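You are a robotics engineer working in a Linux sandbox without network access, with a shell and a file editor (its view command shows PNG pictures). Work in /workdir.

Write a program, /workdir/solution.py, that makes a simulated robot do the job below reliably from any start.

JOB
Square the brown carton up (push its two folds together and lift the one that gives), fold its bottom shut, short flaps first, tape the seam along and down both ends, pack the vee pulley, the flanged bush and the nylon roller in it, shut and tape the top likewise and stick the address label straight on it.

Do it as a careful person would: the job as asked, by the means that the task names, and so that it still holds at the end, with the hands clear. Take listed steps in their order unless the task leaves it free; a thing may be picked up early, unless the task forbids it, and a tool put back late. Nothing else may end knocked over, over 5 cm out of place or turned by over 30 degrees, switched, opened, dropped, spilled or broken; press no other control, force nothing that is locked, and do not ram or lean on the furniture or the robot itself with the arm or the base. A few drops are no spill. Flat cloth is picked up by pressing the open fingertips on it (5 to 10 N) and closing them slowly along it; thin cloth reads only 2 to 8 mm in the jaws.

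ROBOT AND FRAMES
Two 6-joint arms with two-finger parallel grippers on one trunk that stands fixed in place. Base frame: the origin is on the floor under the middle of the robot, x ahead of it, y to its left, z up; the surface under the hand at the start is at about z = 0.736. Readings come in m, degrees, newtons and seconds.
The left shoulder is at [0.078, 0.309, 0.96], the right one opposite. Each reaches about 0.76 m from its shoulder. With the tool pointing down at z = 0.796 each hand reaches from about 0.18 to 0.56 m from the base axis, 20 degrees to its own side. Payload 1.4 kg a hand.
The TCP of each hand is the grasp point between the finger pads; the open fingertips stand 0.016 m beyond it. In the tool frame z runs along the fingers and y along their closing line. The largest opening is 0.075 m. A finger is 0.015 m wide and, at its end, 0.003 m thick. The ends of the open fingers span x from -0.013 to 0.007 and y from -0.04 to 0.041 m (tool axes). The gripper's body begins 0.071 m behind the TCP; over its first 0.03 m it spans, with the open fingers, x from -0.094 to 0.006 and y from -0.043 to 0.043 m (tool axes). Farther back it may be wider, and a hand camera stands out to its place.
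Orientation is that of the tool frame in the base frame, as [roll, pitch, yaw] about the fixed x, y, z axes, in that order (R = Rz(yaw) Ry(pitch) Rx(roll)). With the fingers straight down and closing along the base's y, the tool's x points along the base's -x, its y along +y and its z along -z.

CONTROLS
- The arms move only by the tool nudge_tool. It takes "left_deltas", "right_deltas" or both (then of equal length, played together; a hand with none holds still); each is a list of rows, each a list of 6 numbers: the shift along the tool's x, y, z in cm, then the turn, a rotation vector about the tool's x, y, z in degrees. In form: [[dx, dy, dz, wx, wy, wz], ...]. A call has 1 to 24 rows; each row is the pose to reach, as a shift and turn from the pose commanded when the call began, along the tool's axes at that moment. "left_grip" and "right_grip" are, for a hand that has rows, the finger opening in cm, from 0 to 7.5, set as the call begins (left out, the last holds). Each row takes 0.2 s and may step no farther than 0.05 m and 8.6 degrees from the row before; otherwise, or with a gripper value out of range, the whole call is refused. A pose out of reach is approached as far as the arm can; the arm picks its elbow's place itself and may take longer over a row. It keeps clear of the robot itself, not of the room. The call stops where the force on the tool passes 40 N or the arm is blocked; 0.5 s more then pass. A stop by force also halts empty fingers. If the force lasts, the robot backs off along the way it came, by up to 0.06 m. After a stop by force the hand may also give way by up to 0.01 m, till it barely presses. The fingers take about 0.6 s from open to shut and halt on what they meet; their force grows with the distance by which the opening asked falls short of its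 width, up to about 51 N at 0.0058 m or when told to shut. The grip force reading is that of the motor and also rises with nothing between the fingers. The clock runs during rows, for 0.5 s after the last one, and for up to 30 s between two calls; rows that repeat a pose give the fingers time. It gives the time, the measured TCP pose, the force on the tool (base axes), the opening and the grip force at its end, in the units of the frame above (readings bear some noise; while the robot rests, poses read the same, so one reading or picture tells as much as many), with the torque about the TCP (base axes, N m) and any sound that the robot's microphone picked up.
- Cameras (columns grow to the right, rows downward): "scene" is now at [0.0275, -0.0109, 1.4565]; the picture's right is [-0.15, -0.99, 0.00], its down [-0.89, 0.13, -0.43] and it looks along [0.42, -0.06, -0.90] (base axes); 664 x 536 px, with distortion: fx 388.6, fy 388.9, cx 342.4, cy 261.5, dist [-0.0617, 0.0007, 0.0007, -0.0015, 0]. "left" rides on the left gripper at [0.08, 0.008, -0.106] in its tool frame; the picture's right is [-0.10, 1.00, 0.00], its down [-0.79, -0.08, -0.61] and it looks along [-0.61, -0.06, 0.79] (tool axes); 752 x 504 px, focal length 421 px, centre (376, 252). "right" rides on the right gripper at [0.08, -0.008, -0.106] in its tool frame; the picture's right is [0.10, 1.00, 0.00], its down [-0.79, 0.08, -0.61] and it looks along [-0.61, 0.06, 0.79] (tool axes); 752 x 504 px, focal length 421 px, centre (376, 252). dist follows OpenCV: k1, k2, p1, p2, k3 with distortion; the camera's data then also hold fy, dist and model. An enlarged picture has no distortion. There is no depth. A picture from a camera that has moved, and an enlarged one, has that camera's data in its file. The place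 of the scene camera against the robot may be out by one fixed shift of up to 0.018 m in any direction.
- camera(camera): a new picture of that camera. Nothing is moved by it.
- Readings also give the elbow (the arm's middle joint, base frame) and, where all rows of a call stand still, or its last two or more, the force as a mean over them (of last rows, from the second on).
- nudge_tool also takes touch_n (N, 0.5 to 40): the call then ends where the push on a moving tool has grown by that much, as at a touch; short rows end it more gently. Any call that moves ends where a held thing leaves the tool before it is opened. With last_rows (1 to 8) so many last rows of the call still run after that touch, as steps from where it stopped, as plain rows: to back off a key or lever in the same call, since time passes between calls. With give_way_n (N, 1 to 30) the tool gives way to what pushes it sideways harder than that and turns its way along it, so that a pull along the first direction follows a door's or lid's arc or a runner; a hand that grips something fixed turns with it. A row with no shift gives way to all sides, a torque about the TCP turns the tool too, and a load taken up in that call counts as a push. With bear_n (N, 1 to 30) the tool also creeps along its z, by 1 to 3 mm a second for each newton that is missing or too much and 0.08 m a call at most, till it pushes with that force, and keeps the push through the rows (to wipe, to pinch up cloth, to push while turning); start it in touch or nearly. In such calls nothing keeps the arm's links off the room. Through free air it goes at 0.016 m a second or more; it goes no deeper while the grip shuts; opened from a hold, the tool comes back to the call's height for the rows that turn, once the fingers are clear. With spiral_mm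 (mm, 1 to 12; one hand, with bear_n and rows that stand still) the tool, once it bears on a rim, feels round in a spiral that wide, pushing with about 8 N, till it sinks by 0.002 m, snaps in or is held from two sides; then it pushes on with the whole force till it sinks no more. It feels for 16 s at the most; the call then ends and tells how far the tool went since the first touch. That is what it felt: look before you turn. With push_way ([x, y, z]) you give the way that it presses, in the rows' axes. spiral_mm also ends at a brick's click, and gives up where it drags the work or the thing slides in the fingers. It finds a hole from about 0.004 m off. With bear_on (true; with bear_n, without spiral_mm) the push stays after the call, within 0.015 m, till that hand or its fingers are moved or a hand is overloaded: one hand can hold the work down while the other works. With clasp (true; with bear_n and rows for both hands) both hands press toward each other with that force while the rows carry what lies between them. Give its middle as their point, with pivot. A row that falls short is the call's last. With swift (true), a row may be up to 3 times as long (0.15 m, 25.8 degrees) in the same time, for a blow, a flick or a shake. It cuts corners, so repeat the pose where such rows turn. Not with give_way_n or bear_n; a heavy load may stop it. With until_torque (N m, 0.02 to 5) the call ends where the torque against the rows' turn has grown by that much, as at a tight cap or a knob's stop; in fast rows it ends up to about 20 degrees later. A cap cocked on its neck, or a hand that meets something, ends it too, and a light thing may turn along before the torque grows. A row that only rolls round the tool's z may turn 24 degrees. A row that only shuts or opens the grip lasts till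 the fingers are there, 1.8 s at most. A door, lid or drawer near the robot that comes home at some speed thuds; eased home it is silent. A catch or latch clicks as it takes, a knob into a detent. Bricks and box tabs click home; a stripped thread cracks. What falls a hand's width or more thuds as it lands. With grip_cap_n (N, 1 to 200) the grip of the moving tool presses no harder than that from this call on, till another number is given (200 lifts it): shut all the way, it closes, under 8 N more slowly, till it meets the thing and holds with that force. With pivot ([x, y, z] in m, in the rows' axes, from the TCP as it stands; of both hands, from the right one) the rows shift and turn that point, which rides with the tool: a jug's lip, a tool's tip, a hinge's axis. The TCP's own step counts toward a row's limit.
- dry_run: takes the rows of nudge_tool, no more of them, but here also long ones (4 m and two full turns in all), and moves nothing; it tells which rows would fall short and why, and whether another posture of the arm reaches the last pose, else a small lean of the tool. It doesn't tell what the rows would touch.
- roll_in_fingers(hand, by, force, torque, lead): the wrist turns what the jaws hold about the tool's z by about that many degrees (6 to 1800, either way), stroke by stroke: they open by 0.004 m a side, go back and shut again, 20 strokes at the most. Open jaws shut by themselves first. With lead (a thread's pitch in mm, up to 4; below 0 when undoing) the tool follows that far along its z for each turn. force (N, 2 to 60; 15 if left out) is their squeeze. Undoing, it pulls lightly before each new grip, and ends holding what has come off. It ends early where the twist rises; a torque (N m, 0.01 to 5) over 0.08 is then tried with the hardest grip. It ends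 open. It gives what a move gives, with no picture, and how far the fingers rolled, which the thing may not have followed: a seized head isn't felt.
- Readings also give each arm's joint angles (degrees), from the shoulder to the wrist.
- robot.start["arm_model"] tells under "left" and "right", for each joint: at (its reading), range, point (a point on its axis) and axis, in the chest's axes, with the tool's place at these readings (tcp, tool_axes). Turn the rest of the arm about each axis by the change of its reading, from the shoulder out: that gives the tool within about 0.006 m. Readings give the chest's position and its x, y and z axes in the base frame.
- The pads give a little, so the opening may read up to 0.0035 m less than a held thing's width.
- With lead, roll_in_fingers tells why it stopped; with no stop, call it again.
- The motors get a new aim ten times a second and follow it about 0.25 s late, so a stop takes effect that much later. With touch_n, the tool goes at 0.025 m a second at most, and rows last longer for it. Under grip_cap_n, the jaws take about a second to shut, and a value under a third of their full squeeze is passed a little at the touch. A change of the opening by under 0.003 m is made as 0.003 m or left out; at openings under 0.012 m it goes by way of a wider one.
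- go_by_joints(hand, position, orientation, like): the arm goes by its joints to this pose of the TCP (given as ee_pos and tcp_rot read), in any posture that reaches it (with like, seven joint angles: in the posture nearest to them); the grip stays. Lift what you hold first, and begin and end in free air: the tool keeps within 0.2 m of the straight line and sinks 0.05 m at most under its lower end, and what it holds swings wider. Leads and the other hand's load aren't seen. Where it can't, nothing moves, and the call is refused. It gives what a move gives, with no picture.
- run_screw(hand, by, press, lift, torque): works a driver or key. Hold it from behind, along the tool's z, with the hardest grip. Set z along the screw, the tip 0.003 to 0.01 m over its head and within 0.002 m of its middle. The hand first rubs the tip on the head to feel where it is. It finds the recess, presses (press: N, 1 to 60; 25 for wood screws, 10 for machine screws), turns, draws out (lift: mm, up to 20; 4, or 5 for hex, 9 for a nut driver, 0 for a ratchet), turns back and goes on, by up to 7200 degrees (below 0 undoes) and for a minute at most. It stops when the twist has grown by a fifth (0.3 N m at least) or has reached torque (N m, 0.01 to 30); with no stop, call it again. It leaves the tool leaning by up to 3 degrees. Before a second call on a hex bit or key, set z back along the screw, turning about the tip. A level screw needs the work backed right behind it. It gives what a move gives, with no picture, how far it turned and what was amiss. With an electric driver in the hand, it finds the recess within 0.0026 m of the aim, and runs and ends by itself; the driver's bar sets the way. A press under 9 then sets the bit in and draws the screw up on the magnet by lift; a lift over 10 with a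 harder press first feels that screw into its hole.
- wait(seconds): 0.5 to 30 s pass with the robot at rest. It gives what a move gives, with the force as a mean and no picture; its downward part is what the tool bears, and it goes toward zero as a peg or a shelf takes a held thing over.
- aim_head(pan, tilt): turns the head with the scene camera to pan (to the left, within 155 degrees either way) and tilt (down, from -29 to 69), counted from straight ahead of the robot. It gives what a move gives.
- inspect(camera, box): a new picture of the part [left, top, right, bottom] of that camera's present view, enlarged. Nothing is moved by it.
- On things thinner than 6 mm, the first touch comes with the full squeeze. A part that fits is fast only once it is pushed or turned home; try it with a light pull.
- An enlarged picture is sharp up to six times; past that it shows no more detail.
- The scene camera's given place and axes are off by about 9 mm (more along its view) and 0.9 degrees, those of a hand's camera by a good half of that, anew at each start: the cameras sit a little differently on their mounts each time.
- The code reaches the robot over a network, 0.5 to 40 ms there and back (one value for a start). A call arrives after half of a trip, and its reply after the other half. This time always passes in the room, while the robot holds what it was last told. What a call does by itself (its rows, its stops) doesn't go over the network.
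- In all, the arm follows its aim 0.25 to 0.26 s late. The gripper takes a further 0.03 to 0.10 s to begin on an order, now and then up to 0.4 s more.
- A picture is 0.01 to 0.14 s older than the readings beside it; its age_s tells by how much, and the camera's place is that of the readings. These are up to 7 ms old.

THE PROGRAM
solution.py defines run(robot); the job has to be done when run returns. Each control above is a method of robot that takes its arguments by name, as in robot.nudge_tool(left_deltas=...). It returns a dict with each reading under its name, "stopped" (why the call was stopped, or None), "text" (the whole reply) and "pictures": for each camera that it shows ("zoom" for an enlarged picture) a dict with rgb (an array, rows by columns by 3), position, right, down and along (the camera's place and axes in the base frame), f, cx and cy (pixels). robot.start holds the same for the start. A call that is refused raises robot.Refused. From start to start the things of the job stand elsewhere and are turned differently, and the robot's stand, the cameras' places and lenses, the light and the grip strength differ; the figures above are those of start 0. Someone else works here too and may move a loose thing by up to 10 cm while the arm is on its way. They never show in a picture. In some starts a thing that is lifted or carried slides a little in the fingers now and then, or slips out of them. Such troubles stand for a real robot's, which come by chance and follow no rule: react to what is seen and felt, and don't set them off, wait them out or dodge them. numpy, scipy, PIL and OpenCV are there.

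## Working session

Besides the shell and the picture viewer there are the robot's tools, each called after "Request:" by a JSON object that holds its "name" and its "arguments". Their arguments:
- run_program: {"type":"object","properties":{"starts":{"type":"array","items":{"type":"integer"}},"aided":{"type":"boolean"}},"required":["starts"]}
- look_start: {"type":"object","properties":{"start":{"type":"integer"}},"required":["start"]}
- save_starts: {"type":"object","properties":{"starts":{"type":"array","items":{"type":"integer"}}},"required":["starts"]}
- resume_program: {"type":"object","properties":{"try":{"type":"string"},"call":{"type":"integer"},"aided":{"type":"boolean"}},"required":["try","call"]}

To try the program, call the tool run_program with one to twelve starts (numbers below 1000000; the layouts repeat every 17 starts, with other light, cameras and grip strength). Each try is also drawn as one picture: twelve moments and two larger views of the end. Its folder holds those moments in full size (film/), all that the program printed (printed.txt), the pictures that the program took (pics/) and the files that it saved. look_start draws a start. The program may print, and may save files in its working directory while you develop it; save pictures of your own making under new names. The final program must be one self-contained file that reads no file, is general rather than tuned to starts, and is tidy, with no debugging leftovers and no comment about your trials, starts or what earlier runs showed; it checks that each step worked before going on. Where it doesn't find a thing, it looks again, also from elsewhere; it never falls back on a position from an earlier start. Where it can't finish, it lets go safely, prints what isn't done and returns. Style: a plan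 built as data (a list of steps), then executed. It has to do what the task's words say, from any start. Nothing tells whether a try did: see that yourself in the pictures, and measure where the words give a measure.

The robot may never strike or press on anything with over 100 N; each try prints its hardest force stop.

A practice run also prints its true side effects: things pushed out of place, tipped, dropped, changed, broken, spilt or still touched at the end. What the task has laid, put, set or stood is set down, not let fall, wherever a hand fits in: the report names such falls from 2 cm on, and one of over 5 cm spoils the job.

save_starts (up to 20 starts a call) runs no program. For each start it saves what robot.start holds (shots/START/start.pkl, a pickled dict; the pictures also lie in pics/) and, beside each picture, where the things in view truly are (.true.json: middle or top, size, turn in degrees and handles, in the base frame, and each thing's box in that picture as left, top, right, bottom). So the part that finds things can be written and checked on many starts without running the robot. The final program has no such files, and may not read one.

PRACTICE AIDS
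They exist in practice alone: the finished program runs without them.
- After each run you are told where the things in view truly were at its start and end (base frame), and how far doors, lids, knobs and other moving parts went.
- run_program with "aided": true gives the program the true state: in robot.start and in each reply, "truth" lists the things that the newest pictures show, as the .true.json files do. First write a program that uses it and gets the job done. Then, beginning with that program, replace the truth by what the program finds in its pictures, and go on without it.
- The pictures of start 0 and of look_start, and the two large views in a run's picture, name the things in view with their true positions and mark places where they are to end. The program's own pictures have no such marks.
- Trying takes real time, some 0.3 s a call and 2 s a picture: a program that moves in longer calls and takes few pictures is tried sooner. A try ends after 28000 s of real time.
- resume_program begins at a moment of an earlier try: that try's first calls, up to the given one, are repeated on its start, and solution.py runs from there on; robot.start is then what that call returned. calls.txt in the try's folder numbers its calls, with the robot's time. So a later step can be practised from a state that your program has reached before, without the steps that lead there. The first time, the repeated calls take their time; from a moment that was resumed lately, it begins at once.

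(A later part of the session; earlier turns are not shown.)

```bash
        hulls = [hull for name, thing in self.things.items() if name not in but for hull in thing.hulls()]
        if "label" in self.things and "label" not in but:
            hulls.append(corners(*self.things["label"].feeder()))
        return grown(view.outline(hulls), 3)

    def accept(self, name, fit, thing, least=0.6):
        """Take a thing's new place if the picture bears it out."""
        agreement, shown = fit.agreement(thing)
        fit_note(self, name, fit, thing, agreement, shown)  #D
        if agreement < least or shown < 0.25:
            raise Failed(f"the {name} is not to be seen")
        self.things[name] = thing
        return thing

    def see_carton(self, *guesses, skew=True, flaps=()):
        """Find the carton near one of the guesses, with its skew and the angles of those flaps."""
        guesses = guesses or [self.carton]
        view, colours, arms = self.eyes.sight(guesses[0].centre, 0.62)
        fit = Fit((view, colours.brown, colours.wood | ~arms))

        def near(guess):
            def changed(x):
                moved = guess.but(centre=guess.centre + [*x[:2], 0], axes=turn(UP, x[2]) @ guess.axes, skew=max(Carton.FLAT, guess.skew + x[3]))
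                return moved.folded(dict(zip(flaps, guess.flaps[list(flaps)] + x[4:]))).resting(self.table)
            return fit.best(changed, [0.015, 0.015, 5, 8 * skew] + [10] * len(flaps))

        return self.accept("carton", fit, max(map(near, guesses), key=fit.score), 0.7)

    def see_gun(self, hand=None):
        """Find the gun by its red hub and handle."""
        middle = self.things["gun"].foot if "gun" in self.things else None
        view, colours, arms = self.eyes.sight(middle, 0.55, hand)
        chart = Chart(self.table + 0.045, 0.002, y=(0.25, -0.85))
        reds = [oblong(rim) for rim in chart.patches(grown(view.sample(chart.points, colours.red.astype(np.uint8)), 1))[:2]]
        if len(reds) < 2:
            raise Failed("the gun is not to be seen")
        hub, handle = (red[0] for red in sorted(reds, key=lambda red: red[2] / (red[3] + 1e-6)))
        axes = turn(UP, azimuth(hub - handle) - 12.5)
        guess = Gun((hub - axes @ Gun.ROLL) * [1, 1, 0] + self.table * UP, axes)
        fit = Fit((view, colours.red | colours.orange, colours.wood | ~arms))
        return self.accept("gun", fit, fit.best(guess.moved, [0.008, 0.008, 4]))

    def see_label(self):
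        """Find the label as a white sheet with the dark feeder round its far end."""
        middle = self.things["label"].at(Label.HEIGHT * UP) if "label" in self.things else None
        view, colours, arms = self.eyes.sight(middle, 0.35)
        chart = Chart(self.table + Label.HEIGHT, 0.004, (0.85, 0.3), (0.3, -0.7))
        white, dark = (view.sample(chart.points, (mask & ~arms).astype(np.float32)) for mask in (colours.white, colours.light < -0.4))
        middle = chart.point(cv2.minMaxLoc(blur(white, 5) * blur(dark, 11))[3]) - Label.HEIGHT * UP
        fit = Fit((view, grown(grown(colours.white & ~arms, 4), -4), ~arms))
        found = [fit.best(Label(middle, turn(UP, yaw)).moved, [0.01, 0.01, 10]) for yaw in (-40, 0, 40)]
        return self.accept("label", fit, max(found, key=fit.score))

    def see_part(self, name, hand=None):
        """Find a part by its colour and size: near where it was, or anywhere if it is not known."""
        part, known = PARTS[name], self.things.get(name)
        view, colours, arms = self.eyes.sight(known and known.foot, 0.35, hand)
        top = view.outline([np.c_[self.edge, np.full(len(self.edge), self.table)]]) > 0 if hand is None else True
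        hidden = arms | self.others(view, *PARTS) | np.logical_not(top)
        own = (colours.warmth > part.warmth[0]) & (colours.warmth < part.warmth[1]) & ~colours.red & (colours.light > -0.9) & ~hidden
        chart = Chart(self.table + part.height / 2, 0.003, y=(0.33, -0.85))
        share = blur(view.sample(chart.points, own.astype(np.float32)), 4)
        if known:
            share *= np.linalg.norm(chart.points - known.foot, axis=2) < 0.14
        guess = part.placed(chart.point(cv2.minMaxLoc(share)[3]) - part.height / 2 * UP)
        like = (colours.brown if part.warmth[0] > 0 else colours.grey) & ~hidden
        fit = Fit((view, grown(grown(like, 3), -3), ~hidden))
        return self.accept(name, fit, fit.best(guess.moved, [0.005, 0.005]), 0.5)
E
cat > src/survey.py <<'E'
# ---------------------------------------------------------------- looking round

VIEWPOINTS = [
    ([65, 5, 130, -5, 120, -100], [0, 0, 130, 15, 60, 40]),
    ([60, 55, 40, 50, 95, -75], [5, 0, 95, 75, 100, 35]),
    ([65, 45, 45, 75, 110, 50], [5, 10, 85, 75, 55, -100]),
    ([50, 55, 60, 10, 70, 100], [10, 40, 45, 75, 60, -5]),
    ([5, 10, 130, 0, 55, 80], [60, 55, 45, 60, 120, -25]),
    ([10, 25, 70, 75, 65, -85], [65, 15, 120, 5, 115, -80]),
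]


def find_furniture(job):
    """Find the table's edge and the leaflet."""
    view, colours, _ = job.eyes.sight()
    chart = Chart(job.table, 0.003, x=(1.3, 0.1))

    def largest(mask, gap):
        found = chart.patches(grown(grown(view.sample(chart.points, mask.astype(np.uint8)), gap), -gap))
        if not found:
            raise Failed("the table is not as expected")
        return found[0]

    job.edge = cv2.convexHull(largest(colours.wood & (colours.light > -0.4), -3)[:, :2].astype(np.float32))[:, 0]
    paper = (colours.light > 0.12) & (colours.warmth < -0.04) & (colours.warmth > -0.25)
    rim = largest(paper, 2)
    front = rim[rim[:, 0] < rim[:, 0].min() + 0.15]
    fit = Fit((view, view.outline([rim]) > 0, colours.wood))
    guess = Leaflet([front[:, 0].min() + 0.02, (front[:, 1].min() + front[:, 1].max()) / 2, job.table])
    job.accept("leaflet", fit, fit.best(guess.moved, [0.02, 0.02, 8]), 0.3)


def calibrate(job):
    """Show the table to both hands' cameras in several postures, to learn where cameras, fingers and table truly are."""
    rig, eyes = job.rig, job.eyes
    job.park()
    eyes.aim(job.table)
    find_furniture(job)
    chart = Chart(job.table)
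    above = np.zeros(chart.points.shape, np.uint8)
    for y in (0.1, -0.55, -0.2):
        view = eyes.look(np.array([0.5, y, job.table]), 0.65)
        inside = view.sample(chart.points, np.ones(view.rgb.shape[:2], np.float32)) > 0.999
        above[inside] = view.sample(chart.points)[inside]
    shots = {hand: [] for hand in rig.hands}
    for postures in VIEWPOINTS:
        rig.travel(dict(zip(rig.hands, np.array(postures, float))), job.room(sunk=-0.09), {hand: OPEN for hand in rig.hands})
        rig.wait(0.5)
        for hand in rig.hands:
            shots[hand].append((hand.q, eyes.picture(hand.name)))
    job.table = eyes.calibrate(chart, above, shots)
    rig.travel({hand: job.PARKED[hand.name] for hand in rig.hands}, job.room(sunk=-0.09))


def find_flat_carton(job):
    view, colours, _ = job.eyes.sight()
    chart = Chart(job.table + 0.008, 0.003, (0.85, 0.15), (0.3, -0.8))
    patches = chart.patches(grown(grown(view.sample(chart.points, (colours.brown & ~colours.orange).astype(np.uint8)), -3), 5))
    if not patches:
        raise Failed("the carton is not to be seen")
    middle, yaw, _, _ = oblong(patches[0])
    u = heading(wrap(yaw + 90, 180) - 90)
    return job.see_carton(Carton(middle, frame(cross(u, UP), u), Carton.FLAT), skew=False)


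def find_things(job):
    find_furniture(job)
    find_flat_carton(job)
    for _ in ("in the whole picture", "enlarged"):
        job.see_gun()
        job.see_label()
    for name in 2 * list(PARTS):
        job.see_part(name)
E
cat > dev/debug.py <<'E'
import pickle, json, time, sys
np.set_printoptions(precision=3, suppress=True, linewidth=170)
STD = set("stopped text clock truth pictures".split()) | {"chest position", "chest axes", "head pan, tilt"} | {
    f"{h}_{k}" for h in ("left", "right") for k in ("ee_pos", "tcp_rot", "ft_force", "wrist_torque", "finger_gap", "gripper_force", "joint angles", "elbow")}
LOG = []
def say(*a):
    LOG.append(f"{SPY.n if SPY else 0} " + " ".join(str(x) for x in a))
    if globals().get("LOUD"): print(LOG[-1])
SPY = None
class Spy:
    def __init__(self, robot, base=0):
        global SPY
        SPY = self
        self._r, self.log, self.Refused, self.n = robot, [], robot.Refused, base
        self.start = dict(robot.start); self.truth, self.fresh, self.states, self.clock = {}, {}, {}, 0
        self._take(self.start)
    def _take(self, r):
        self.clock = r.get("clock", self.clock)
        if r.get("truth"):
            self.fresh = {t["name"]: t for t in r["truth"]}; self.truth.update(self.fresh)
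    def __getattr__(self, name):
        if name.startswith("__"): raise AttributeError(name)
        def call(**kw):
            self.n += 1
            r = getattr(self._r, name)(**kw)
            self._take(r)
            for cam, pic in r.get("pictures", {}).items():
                if name in ("camera", "inspect") and not globals().get("DRY"):
                    stem = f"p{self.n:04d}_{kw['camera'][0]}{'z' if cam == 'zoom' else ''}"
                    cv2.imwrite(stem + ".png", np.asarray(pic["rgb"])[..., ::-1], [cv2.IMWRITE_PNG_COMPRESSION, 1])
                    json.dump({k: np.asarray(v).tolist() for k, v in pic.items() if k != "rgb"}, open(stem + ".json", "w"))
            self.log.append((self.n, name, kw, {k: v for k, v in r.items() if k not in ("pictures", "text")}))
            extra = {k: v for k, v in r.items() if k not in STD and "joints allow" not in k and "stops so" not in k and "mean force" not in k and "stopped in" not in k}
            if name not in ("inspect", "camera") and (extra or r["stopped"]):
                say(f"! {name} stopped={str(r['stopped'])[:90]} {extra}"[:260])
            return r
        return call
    def save(self):
        pickle.dump(self.log, open("log.pkl", "wb")); pickle.dump(self.states, open("states.pkl", "wb")); open("say.txt", "w").write("\n".join(LOG) + "\n")

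def freeze(o, memo):
    if isinstance(o, Spy): return ("@robot",)
    if isinstance(o, dict): return ("@dict", [(freeze(k, memo), freeze(v, memo)) for k, v in o.items()])
    if isinstance(o, (list, tuple, set)): return ("@" + type(o).__name__, [freeze(v, memo) for v in o])
    if type(o).__name__ in globals() and hasattr(o, "__dict__"):
        if id(o) in memo: return ("@ref", id(o))
        memo.add(id(o)); d = dict(o.__dict__)
        if "rgb" in d: d["rgb"] = d["rgb"].shape
        return ("@obj", id(o), type(o).__name__, freeze(d, memo))
    return ("@raw", o)
def thaw(f, memo):
    k = f[0]
    if k == "@robot": return SPY
    if k == "@dict": return {thaw(a, memo): thaw(b, memo) for a, b in f[1]}
    if k in ("@list", "@tuple", "@set"): return {"@list": list, "@tuple": tuple, "@set": set}[k](thaw(v, memo) for v in f[1])
    if k == "@ref": return memo[f[1]]
    if k == "@obj":
        o = memo[f[1]] = globals()[f[2]].__new__(globals()[f[2]]); o.__dict__.update(thaw(f[3], memo))
        if "rgb" in o.__dict__: o.rgb = np.zeros(o.rgb, np.uint8)
        return o
    return f[1]
def step_note(job, index, what):
    SPY.states[index] = (SPY.n, pickle.dumps(freeze(job, set()))); say(f"== {index} {what} t={SPY.clock:.0f}"); SPY.save()

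def true_carton(like):
    T = {n[13:]: t for n, t in SPY.fresh.items() if n.startswith("brown carton")}
    old = {n[13:]: t for n, t in SPY.truth.items() if n.startswith("brown carton")}
    th = [t["now"] if "back" not in n else 180 - t["now"] for n, t in list(T.items()) + list(old.items()) if "wall" in n]
    if not th: return None
    th = th[0]; model, names, P = Carton(np.zeros(3), np.eye(3), th), ["front", "right", "back", "left"], []
    for n, t in T.items():
        w = (n or "front wall").split()
        if w[-1] == "wall": P.append((model.wall(names.index(w[0]))[0], t["centre"]))
        if w[-1] == "flap": P.append((model.flap(names.index(w[0]) + 4 * (w[1] == "top"))[0], t["pivot"]))
    if len(P) < 4: return None
    A, B = (np.array(x) for x in zip(*P))
    axes = Rot.align_vectors(B - B.mean(0), A - A.mean(0))[0].as_matrix(); centre = B.mean(0) - axes @ A.mean(0)
    sides = ["front", "right", "back", "left"]; ends = ["bottom", "top"]
    if axes[:, 2] @ like.n < 0:
        axes = axes * [1, -1, -1]; th = 180 - th; sides = ["back", "right", "front", "left"]; ends = ends[::-1]
    if axes[:, 0] @ like.u < 0:
        axes = axes * [-1, -1, 1]; sides = sides[2:] + sides[:2]
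    return Carton(centre, axes, th, [old.get(f"{s} {e} flap", {"now": 0})["now"] for e in ends for s in sides])
def brief(c):
    return f"{c.centre.round(3)} az={azimuth(c.u if abs(c.u[2]) < 0.7 else cross(c.w, UP)):.0f} nz={np.degrees(np.arccos(np.clip(c.n[2], -1, 1))):.0f} th={c.skew:.0f} {c.flaps[:4].round().astype(int)}"
def mm(v): return (1000 * np.asarray(v)).round().astype(int)
def st(job, tag, pic=False, size=0.5):
    c = true_carton(job.carton); L, R = job.rig.hands
    lag = lambda h: mm(job.carton.axes.T @ (h.arm.fk(h.aim)[0] - h.arm.fk(h.q)[0]))
    say(tag, c and brief(c), f"gaps {L.gap*1000:.0f} {R.gap*1000:.0f} lag", lag(L), lag(R))
    if pic and globals().get("PICS"):
        job.eyes.picture(pic) if isinstance(pic, str) else job.eyes.look((c or job.carton).centre + 0.03 * UP, size)
TRUE_NAMES = {"gun": "red tape gun", "label": "address label"}
def fit_note(job, name, fit, thing, agreement, shown):
    s = f"see {name} a={agreement:.2f} s={shown:.2f} "
    if name == "carton":
        c = true_carton(thing); s += brief(thing)
        if c: s += f" err {mm(thing.centre - c.centre)} {np.degrees(rotvec(thing.axes @ c.axes.T))[2]:.1f} th {thing.skew - c.skew:.0f} fl {(thing.flaps - c.flaps)[:4].round().astype(int)}"
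    else:
        t = SPY.fresh.get(TRUE_NAMES.get(name, name)); s += f"{thing.foot.round(3)} {azimuth(thing.axes[:, 0]):.0f}"
        if t: s += f" err {mm((thing.at([0.0965 * (name == 'leaflet'), 0, 0]) - t['centre'])[:2])} {wrap(azimuth(thing.axes[:, 0]) - t['yaw'], 90) * (name not in PARTS):.1f}"
    say(s)
    if not globals().get("DRY"):
        for i, (view, like, unlike) in enumerate(fit.evidence):
            im = view.rgb.copy(); m = view.outline(thing.hulls()) > 0
            im[(like == 0) & (unlike == 0), 2] = 160; im[(like > 0) & ~grown(like, -1)] = 0, 255, 0; im[m & ~grown(m, -1)] = 255, 0, 0
            cv2.imwrite(f"p{SPY.n:04d}_fit{i}.jpg", im[..., ::-1])
def plan_note(hand, planner, Q, miss, depth):
    off = max([np.degrees(np.arccos(np.clip(hand.arm.fk(q)[1] @ a @ b, -1, 1))) for q, g in zip(Q, planner.goals) for a, b, _ in g.along] + [0])
    if miss > 0.003 or depth > -0.003 or off > 12:
        f = sys._getframe(2)
        while f.f_code.co_name.startswith("<"): f = f.f_back
        say(f"plan {hand.name} in {f.f_code.co_name}: miss {1000*miss:.0f} depth {1000*depth:.0f} off {off:.0f}")
def calib_note(eyes, x, r, ties):
    t = SPY.truth.get("address label")
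    say("calib ties", len(ties), "med", np.median(np.abs(r)).round(2), "tips", r[67:75].round(1), "max", np.abs(x).max().round(1), "table err", t and mm(0.74 + 0.007 * x[6] - t["centre"][2] + 0.075))
E
cat > /tmp/t6.py <<'E'
import glob,json,pickle,os,time
from PIL import Image
for f in 'src/kin src/motion src/cam src/eyes src/things src/job src/survey dev/debug'.split(): exec(open(f'/workdir/{f}.py').read())
LOUD=1; os.makedirs('/tmp/dry',exist_ok=True); os.chdir('/tmp/dry')
def pic(f): d=json.load(open(f[:-3]+'json')); d['rgb']=np.array(Image.open(f)); return d
for s in(6,9,12):
    d=f'/workdir/runs/050_start{s}/'; log={k:r for k,n,kw,r in pickle.load(open(d+'log.pkl','rb'))}
    class Rb:
        Refused=Exception; start=pickle.load(open(f'/workdir/shots/{s}/start.pkl','rb'))
        def camera(self,camera): return {**log[3],'pictures':{**self.start['pictures'],'scene':pic(d+'p0003_s.png')}}
        def wait(self,**k): return log[2]
        aim_head=wait
        def inspect(self,camera,box):
            v=View(pic(d+'p0003_s.png')); r=v.ray([(box[0]+box[2])/2,(box[1]+box[3])/2]); P=[pic(f) for f in glob.glob(d+'p*_sz.png')]
            return {**log[3],'pictures':{'zoom':min(P,key=lambda p:np.linalg.norm(View(p).pixel(v.place+r)-[332,268]))}}
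    job=Job(Spy(Rb())); job.eyes.aim(job.table); ch=Chart(job.table); above=np.zeros(ch.points.shape,np.uint8)
    for f in glob.glob(d+'p*_sz.png'):
        v=View(pic(f)); ok=v.sample(ch.points,np.ones(v.rgb.shape[:2],np.float32))>0.999; above[ok]=v.sample(ch.points)[ok]
    shots={h:[(np.array(log[max(j for j in log if j<int(f[-10:-6]) and 'left_joint angles' in log[j])][h.name+'_joint angles'])[Arm.LIVE],View(pic(f))) for f in sorted(glob.glob(d+f'p*_{h.name[0]}.png'))[:6]] for h in job.rig.hands}
    t=time.time(); job.table=job.eyes.calibrate(ch,above,shots); print(time.time()-t); find_things(job); print(time.time()-t)
E
python3 /tmp/t6.py
```

```text
5 calib ties 12 med 0.11 tips [ 0.2 -0.1 -0.4  0.7  0.7 -0.2 -0.6  0.2] max 2.5 table err 4
5.360873222351074
7 see leaflet a=0.53 s=0.93 [ 0.729 -0.146  0.746] 10
11 see carton a=0.95 s=0.98 [ 0.425 -0.275  0.752] az=-99 nz=90 th=4 [0 0 0 0] err [-11 -14   4] -2.8 th 2 fl [0 0 0 0]
13 see gun a=0.97 s=0.93 [ 0.584 -0.543  0.746] 2
15 see label a=0.96 s=1.00 [0.557 0.057 0.746] 13 err [  2 -17] -1.9
17 see gun a=0.88 s=0.96 [ 0.58  -0.543  0.746] 1
19 see label a=0.95 s=1.00 [0.556 0.056 0.746] 12 err [  1 -18] -2.6
21 see vee pulley a=1.00 s=1.00 [0.337 0.13  0.746] 0 err [ 5 -9] 0.0
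23 see flanged bush a=1.00 s=0.94 [0.44  0.17  0.746] 0 err [  6 -14] 0.0
25 see nylon roller a=0.95 s=0.75 [0.461 0.056 0.746] 0 err [ 10 -13] 0.0
27 see vee pulley a=1.00 s=1.00 [0.336 0.129 0.746] 0 err [  4 -10] 0.0
29 see flanged bush a=1.00 s=0.98 [0.44  0.17  0.746] 0 err [  6 -14] 0.0
31 see nylon roller a=0.66 s=0.72 [0.461 0.056 0.746] 0 err [ 10 -13] 0.0
7.100584030151367
5 calib ties 12 med 0.12 tips [-0.   0.2 -0.4  0.4 -0.1  0.1 -0.6 -0.1] max 2.5 table err 2
5.422657012939453
7 see leaflet a=0.59 s=0.84 [ 0.785 -0.18   0.742] 3
11 see carton a=0.96 s=0.99 [ 0.455 -0.229  0.749] az=-87 nz=90 th=4 [0 0 0 0]
13 see gun a=0.99 s=0.94 [ 0.585 -0.502  0.742] 31 err [0 3] 0.7
15 see label a=1.00 s=1.00 [0.664 0.169 0.742] -30 err [-5  6] 0.6
17 see gun a=0.90 s=0.97 [ 0.585 -0.502  0.742] 29 err [0 3] -0.9
19 see label a=0.97 s=1.00 [0.662 0.168 0.742] -31 err [-7  5] -0.0
21 see vee pulley a=1.00 s=1.00 [0.455 0.024 0.742] 0 err [-4  4] -0.0
23 see flanged bush a=1.00 s=0.96 [0.419 0.206 0.742] 0 err [-6  4] -0.0
25 see nylon roller a=1.00 s=0.95 [0.509 0.097 0.742] 0 err [-2  4] -0.0
27 see vee pulley a=1.00 s=1.00 [0.454 0.023 0.742] 0 err [-5  3] -0.0
29 see flanged bush a=1.00 s=0.99 [0.419 0.205 0.742] 0 err [-6  3] -0.0
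31 see nylon roller a=0.97 s=0.95 [0.506 0.096 0.742] 0 err [-5  3] -0.0
7.1572840213775635
5 calib ties 12 med 0.13 tips [ 0.8 -0.  -1.1  0.4 -0.6  0.2 -0.4  0.3] max 2.2 table err 3
5.105964183807373
7 see leaflet a=0.47 s=0.82 [ 0.785 -0.22   0.753] 1
11 see carton a=0.97 s=0.99 [ 0.517 -0.22   0.759] az=-89 nz=90 th=4 [0 0 0 0]
13 see gun a=0.98 s=0.92 [ 0.568 -0.557  0.753] 11 err [-6 -7] -1.7
15 see label a=0.99 s=0.99 [0.635 0.117 0.753] 2 err [ 0 -3] -1.4
17 see gun a=0.94 s=0.97 [ 0.567 -0.556  0.753] 12 err [-7 -6] -1.3
19 see label a=0.95 s=1.00 [0.634 0.116 0.753] 2 err [-1 -4] -0.7
21 see vee pulley a=1.00 s=0.98 [0.545 0.203 0.753] 0 err [ 0 -2] 0.0
23 see flanged bush a=1.00 s=0.95 [0.379 0.167 0.753] 0 err [0 1] -0.0
25 see nylon roller a=1.00 s=0.92 [0.643 0.012 0.753] 0 err [ 1 -4] -0.0
27 see vee pulley a=1.00 s=0.98 [0.544 0.202 0.753] 0 err [-1 -3] 0.0
29 see flanged bush a=1.00 s=0.99 [0.378 0.166 0.753] 0 err [-1  0] -0.0
31 see nylon roller a=1.00 s=0.96 [0.641 0.011 0.753] 0 err [-1 -5] -0.0
6.745072364807129
```

```bash
cd /workdir && ls -la . src dev dev/old && wc -l src/*.py dev/*.py
```

```text
.:
total 84
drwxr-xr-x  9 agent agent  4096 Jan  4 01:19 .
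drwxr-xr-x 22 root  root   4096 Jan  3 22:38 ..
drwxr-xr-x  3 agent agent  4096 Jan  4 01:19 dev
drwxr-xr-x  2 agent agent  4096 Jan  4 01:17 my
drwxr-xr-x  2 agent agent  4096 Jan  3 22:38 pics
drwxr-xr-x 53 agent agent  4096 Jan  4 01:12 runs
drwxr-xr-x 19 agent agent  4096 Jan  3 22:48 shots
-rw-r--r--  1 agent agent 38541 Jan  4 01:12 solution.py
drwxr-xr-x  2 agent agent  4096 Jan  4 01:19 src
drwxr-xr-x  3 agent agent  4096 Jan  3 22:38 start0

dev:
total 116
drwxr-xr-x 3 agent agent  4096 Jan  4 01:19 .
drwxr-xr-x 9 agent agent  4096 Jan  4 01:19 ..
-rw-r--r-- 1 agent agent  3038 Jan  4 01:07 aid.py
-rwxr-xr-x 1 agent agent  1998 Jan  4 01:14 cam.py
-rw-r--r-- 1 agent agent  7464 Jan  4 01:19 debug.py
-rwxr-xr-x 1 agent agent  3871 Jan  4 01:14 devtools.py
-rw-r--r-- 1 agent agent  1333 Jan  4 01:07 dry.py
-rw-r--r-- 1 agent agent   789 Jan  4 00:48 fake.py
-rw-r--r-- 1 agent agent  8575 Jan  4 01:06 flaps.py
-rw-r--r-- 1 agent agent  3424 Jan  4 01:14 grain.py
-rw-r--r-- 1 agent agent  3526 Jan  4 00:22 gun.py
-rwxr-xr-x 1 agent agent 15697 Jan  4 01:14 kin.py
-rwxr-xr-x 1 agent agent   662 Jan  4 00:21 mk.py
-rw-r--r-- 1 agent agent  2633 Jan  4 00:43 model.py
-rwxr-xr-x 1 agent agent  8469 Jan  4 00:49 motion.py
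-rw-r--r-- 1 agent agent  1468 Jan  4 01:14 off.py
drwxr-xr-x 2 agent agent  4096 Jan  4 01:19 old
-rw-r--r-- 1 agent agent  2510 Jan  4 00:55 pack.py
-rwxr-xr-x 1 agent agent  1274 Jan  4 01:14 tile.py
-rw-r--r-- 1 agent agent  1879 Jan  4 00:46 turnover.py
-rw-r--r-- 1 agent agent  1398 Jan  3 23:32 x6.py

dev/old:
total 160
drwxr-xr-x 2 agent agent 4096 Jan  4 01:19 .
drwxr-xr-x 3 agent agent 4096 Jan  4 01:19 ..
-rw-r--r-- 1 agent agent 1162 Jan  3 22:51 e1.py
-rw-r--r-- 1 agent agent 2544 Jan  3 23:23 e10.py
-rw-r--r-- 1 agent agent 1797 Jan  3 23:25 e11.py
-rw-r--r-- 1 agent agent 1688 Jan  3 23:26 e12.py
-rw-r--r-- 1 agent agent  696 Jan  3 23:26 e12m.py
-rw-r--r-- 1 agent agent  821 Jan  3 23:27 e13.py
-rw-r--r-- 1 agent agent 1702 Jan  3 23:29 e14.py
-rw-r--r-- 1 agent agent 1331 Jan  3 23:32 e15.py
-rw-r--r-- 1 agent agent 1955 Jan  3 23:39 e16.py
-rw-r--r-- 1 agent agent 1586 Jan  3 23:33 e16m.py
-rw-r--r-- 1 agent agent 2605 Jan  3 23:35 e17.py
-rw-r--r-- 1 agent agent 1393 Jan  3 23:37 e18.py
-rw-r--r-- 1 agent agent 1453 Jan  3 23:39 e19.py
-rw-r--r-- 1 agent agent 1519 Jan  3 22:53 e2.py
-rw-r--r-- 1 agent agent 1069 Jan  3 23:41 e20.py
-rw-r--r-- 1 agent agent  428 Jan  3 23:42 e21.py
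-rw-r--r-- 1 agent agent 1868 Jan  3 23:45 e22.py
-rw-r--r-- 1 agent agent  208 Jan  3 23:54 e23.py
-rw-r--r-- 1 agent agent  101 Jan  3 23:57 e24.py
-rw-r--r-- 1 agent agent  755 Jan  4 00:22 e25.py
-rw-r--r-- 1 agent agent  999 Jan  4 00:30 e26.py
-rw-r--r-- 1 agent agent 1673 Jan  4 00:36 e27.py
-rw-r--r-- 1 agent agent  793 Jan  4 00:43 e28.py
-rw-r--r-- 1 agent agent  690 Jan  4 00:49 e29.py
-rw-r--r-- 1 agent agent 1123 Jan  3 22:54 e3.py
-rw-r--r-- 1 agent agent  762 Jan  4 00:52 e30.py
-rw-r--r-- 1 agent agent  322 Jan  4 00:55 e31.py
-rw-r--r-- 1 agent agent  189 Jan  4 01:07 e32.py
-rw-r--r-- 1 agent agent 1347 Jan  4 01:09 e33.py
-rw-r--r-- 1 agent agent 1985 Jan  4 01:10 e34.py
-rw-r--r-- 1 agent agent 1524 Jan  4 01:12 e35.py
-rw-r--r-- 1 agent agent 1909 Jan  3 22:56 e4.py
-rw-r--r-- 1 agent agent 1471 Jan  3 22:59 e5.py
-rw-r--r-- 1 agent agent 1743 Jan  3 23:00 e6.py
-rw-r--r-- 1 agent agent 2566 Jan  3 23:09 e7.py
-rw-r--r-- 1 agent agent 1728 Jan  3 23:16 e8.py
-rw-r--r-- 1 agent agent 1489 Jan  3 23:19 e9.py
-rw-r--r-- 1 agent agent 1012 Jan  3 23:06 t1.py

src:
total 80
drwxr-xr-x 2 agent agent  4096 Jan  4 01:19 .
drwxr-xr-x 9 agent agent  4096 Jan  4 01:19 ..
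-rw-r--r-- 1 agent agent  4974 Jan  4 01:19 cam.py
-rw-r--r-- 1 agent agent  9343 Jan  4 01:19 eyes.py
-rw-r--r-- 1 agent agent  5957 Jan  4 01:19 job.py
-rwxr-xr-x 1 agent agent 16693 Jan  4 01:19 kin.py
-rwxr-xr-x 1 agent agent  8928 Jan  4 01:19 motion.py
-rw-r--r-- 1 agent agent  3162 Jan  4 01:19 survey.py
-rw-r--r-- 1 agent agent  6421 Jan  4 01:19 things.py
   109 src/cam.py
   168 src/eyes.py
   106 src/job.py
   392 src/kin.py
   186 src/motion.py
    73 src/survey.py
   154 src/things.py
    42 dev/aid.py
    42 dev/cam.py
   116 dev/debug.py
    78 dev/devtools.py
    25 dev/dry.py
    15 dev/fake.py
   174 dev/flaps.py
    68 dev/grain.py
    78 dev/gun.py
   365 dev/kin.py
    14 dev/mk.py
    55 dev/model.py
   174 dev/motion.py
    28 dev/off.py
    43 dev/pack.py
    24 dev/tile.py
    29 dev/turnover.py
    20 dev/x6.py
  2578 total
```

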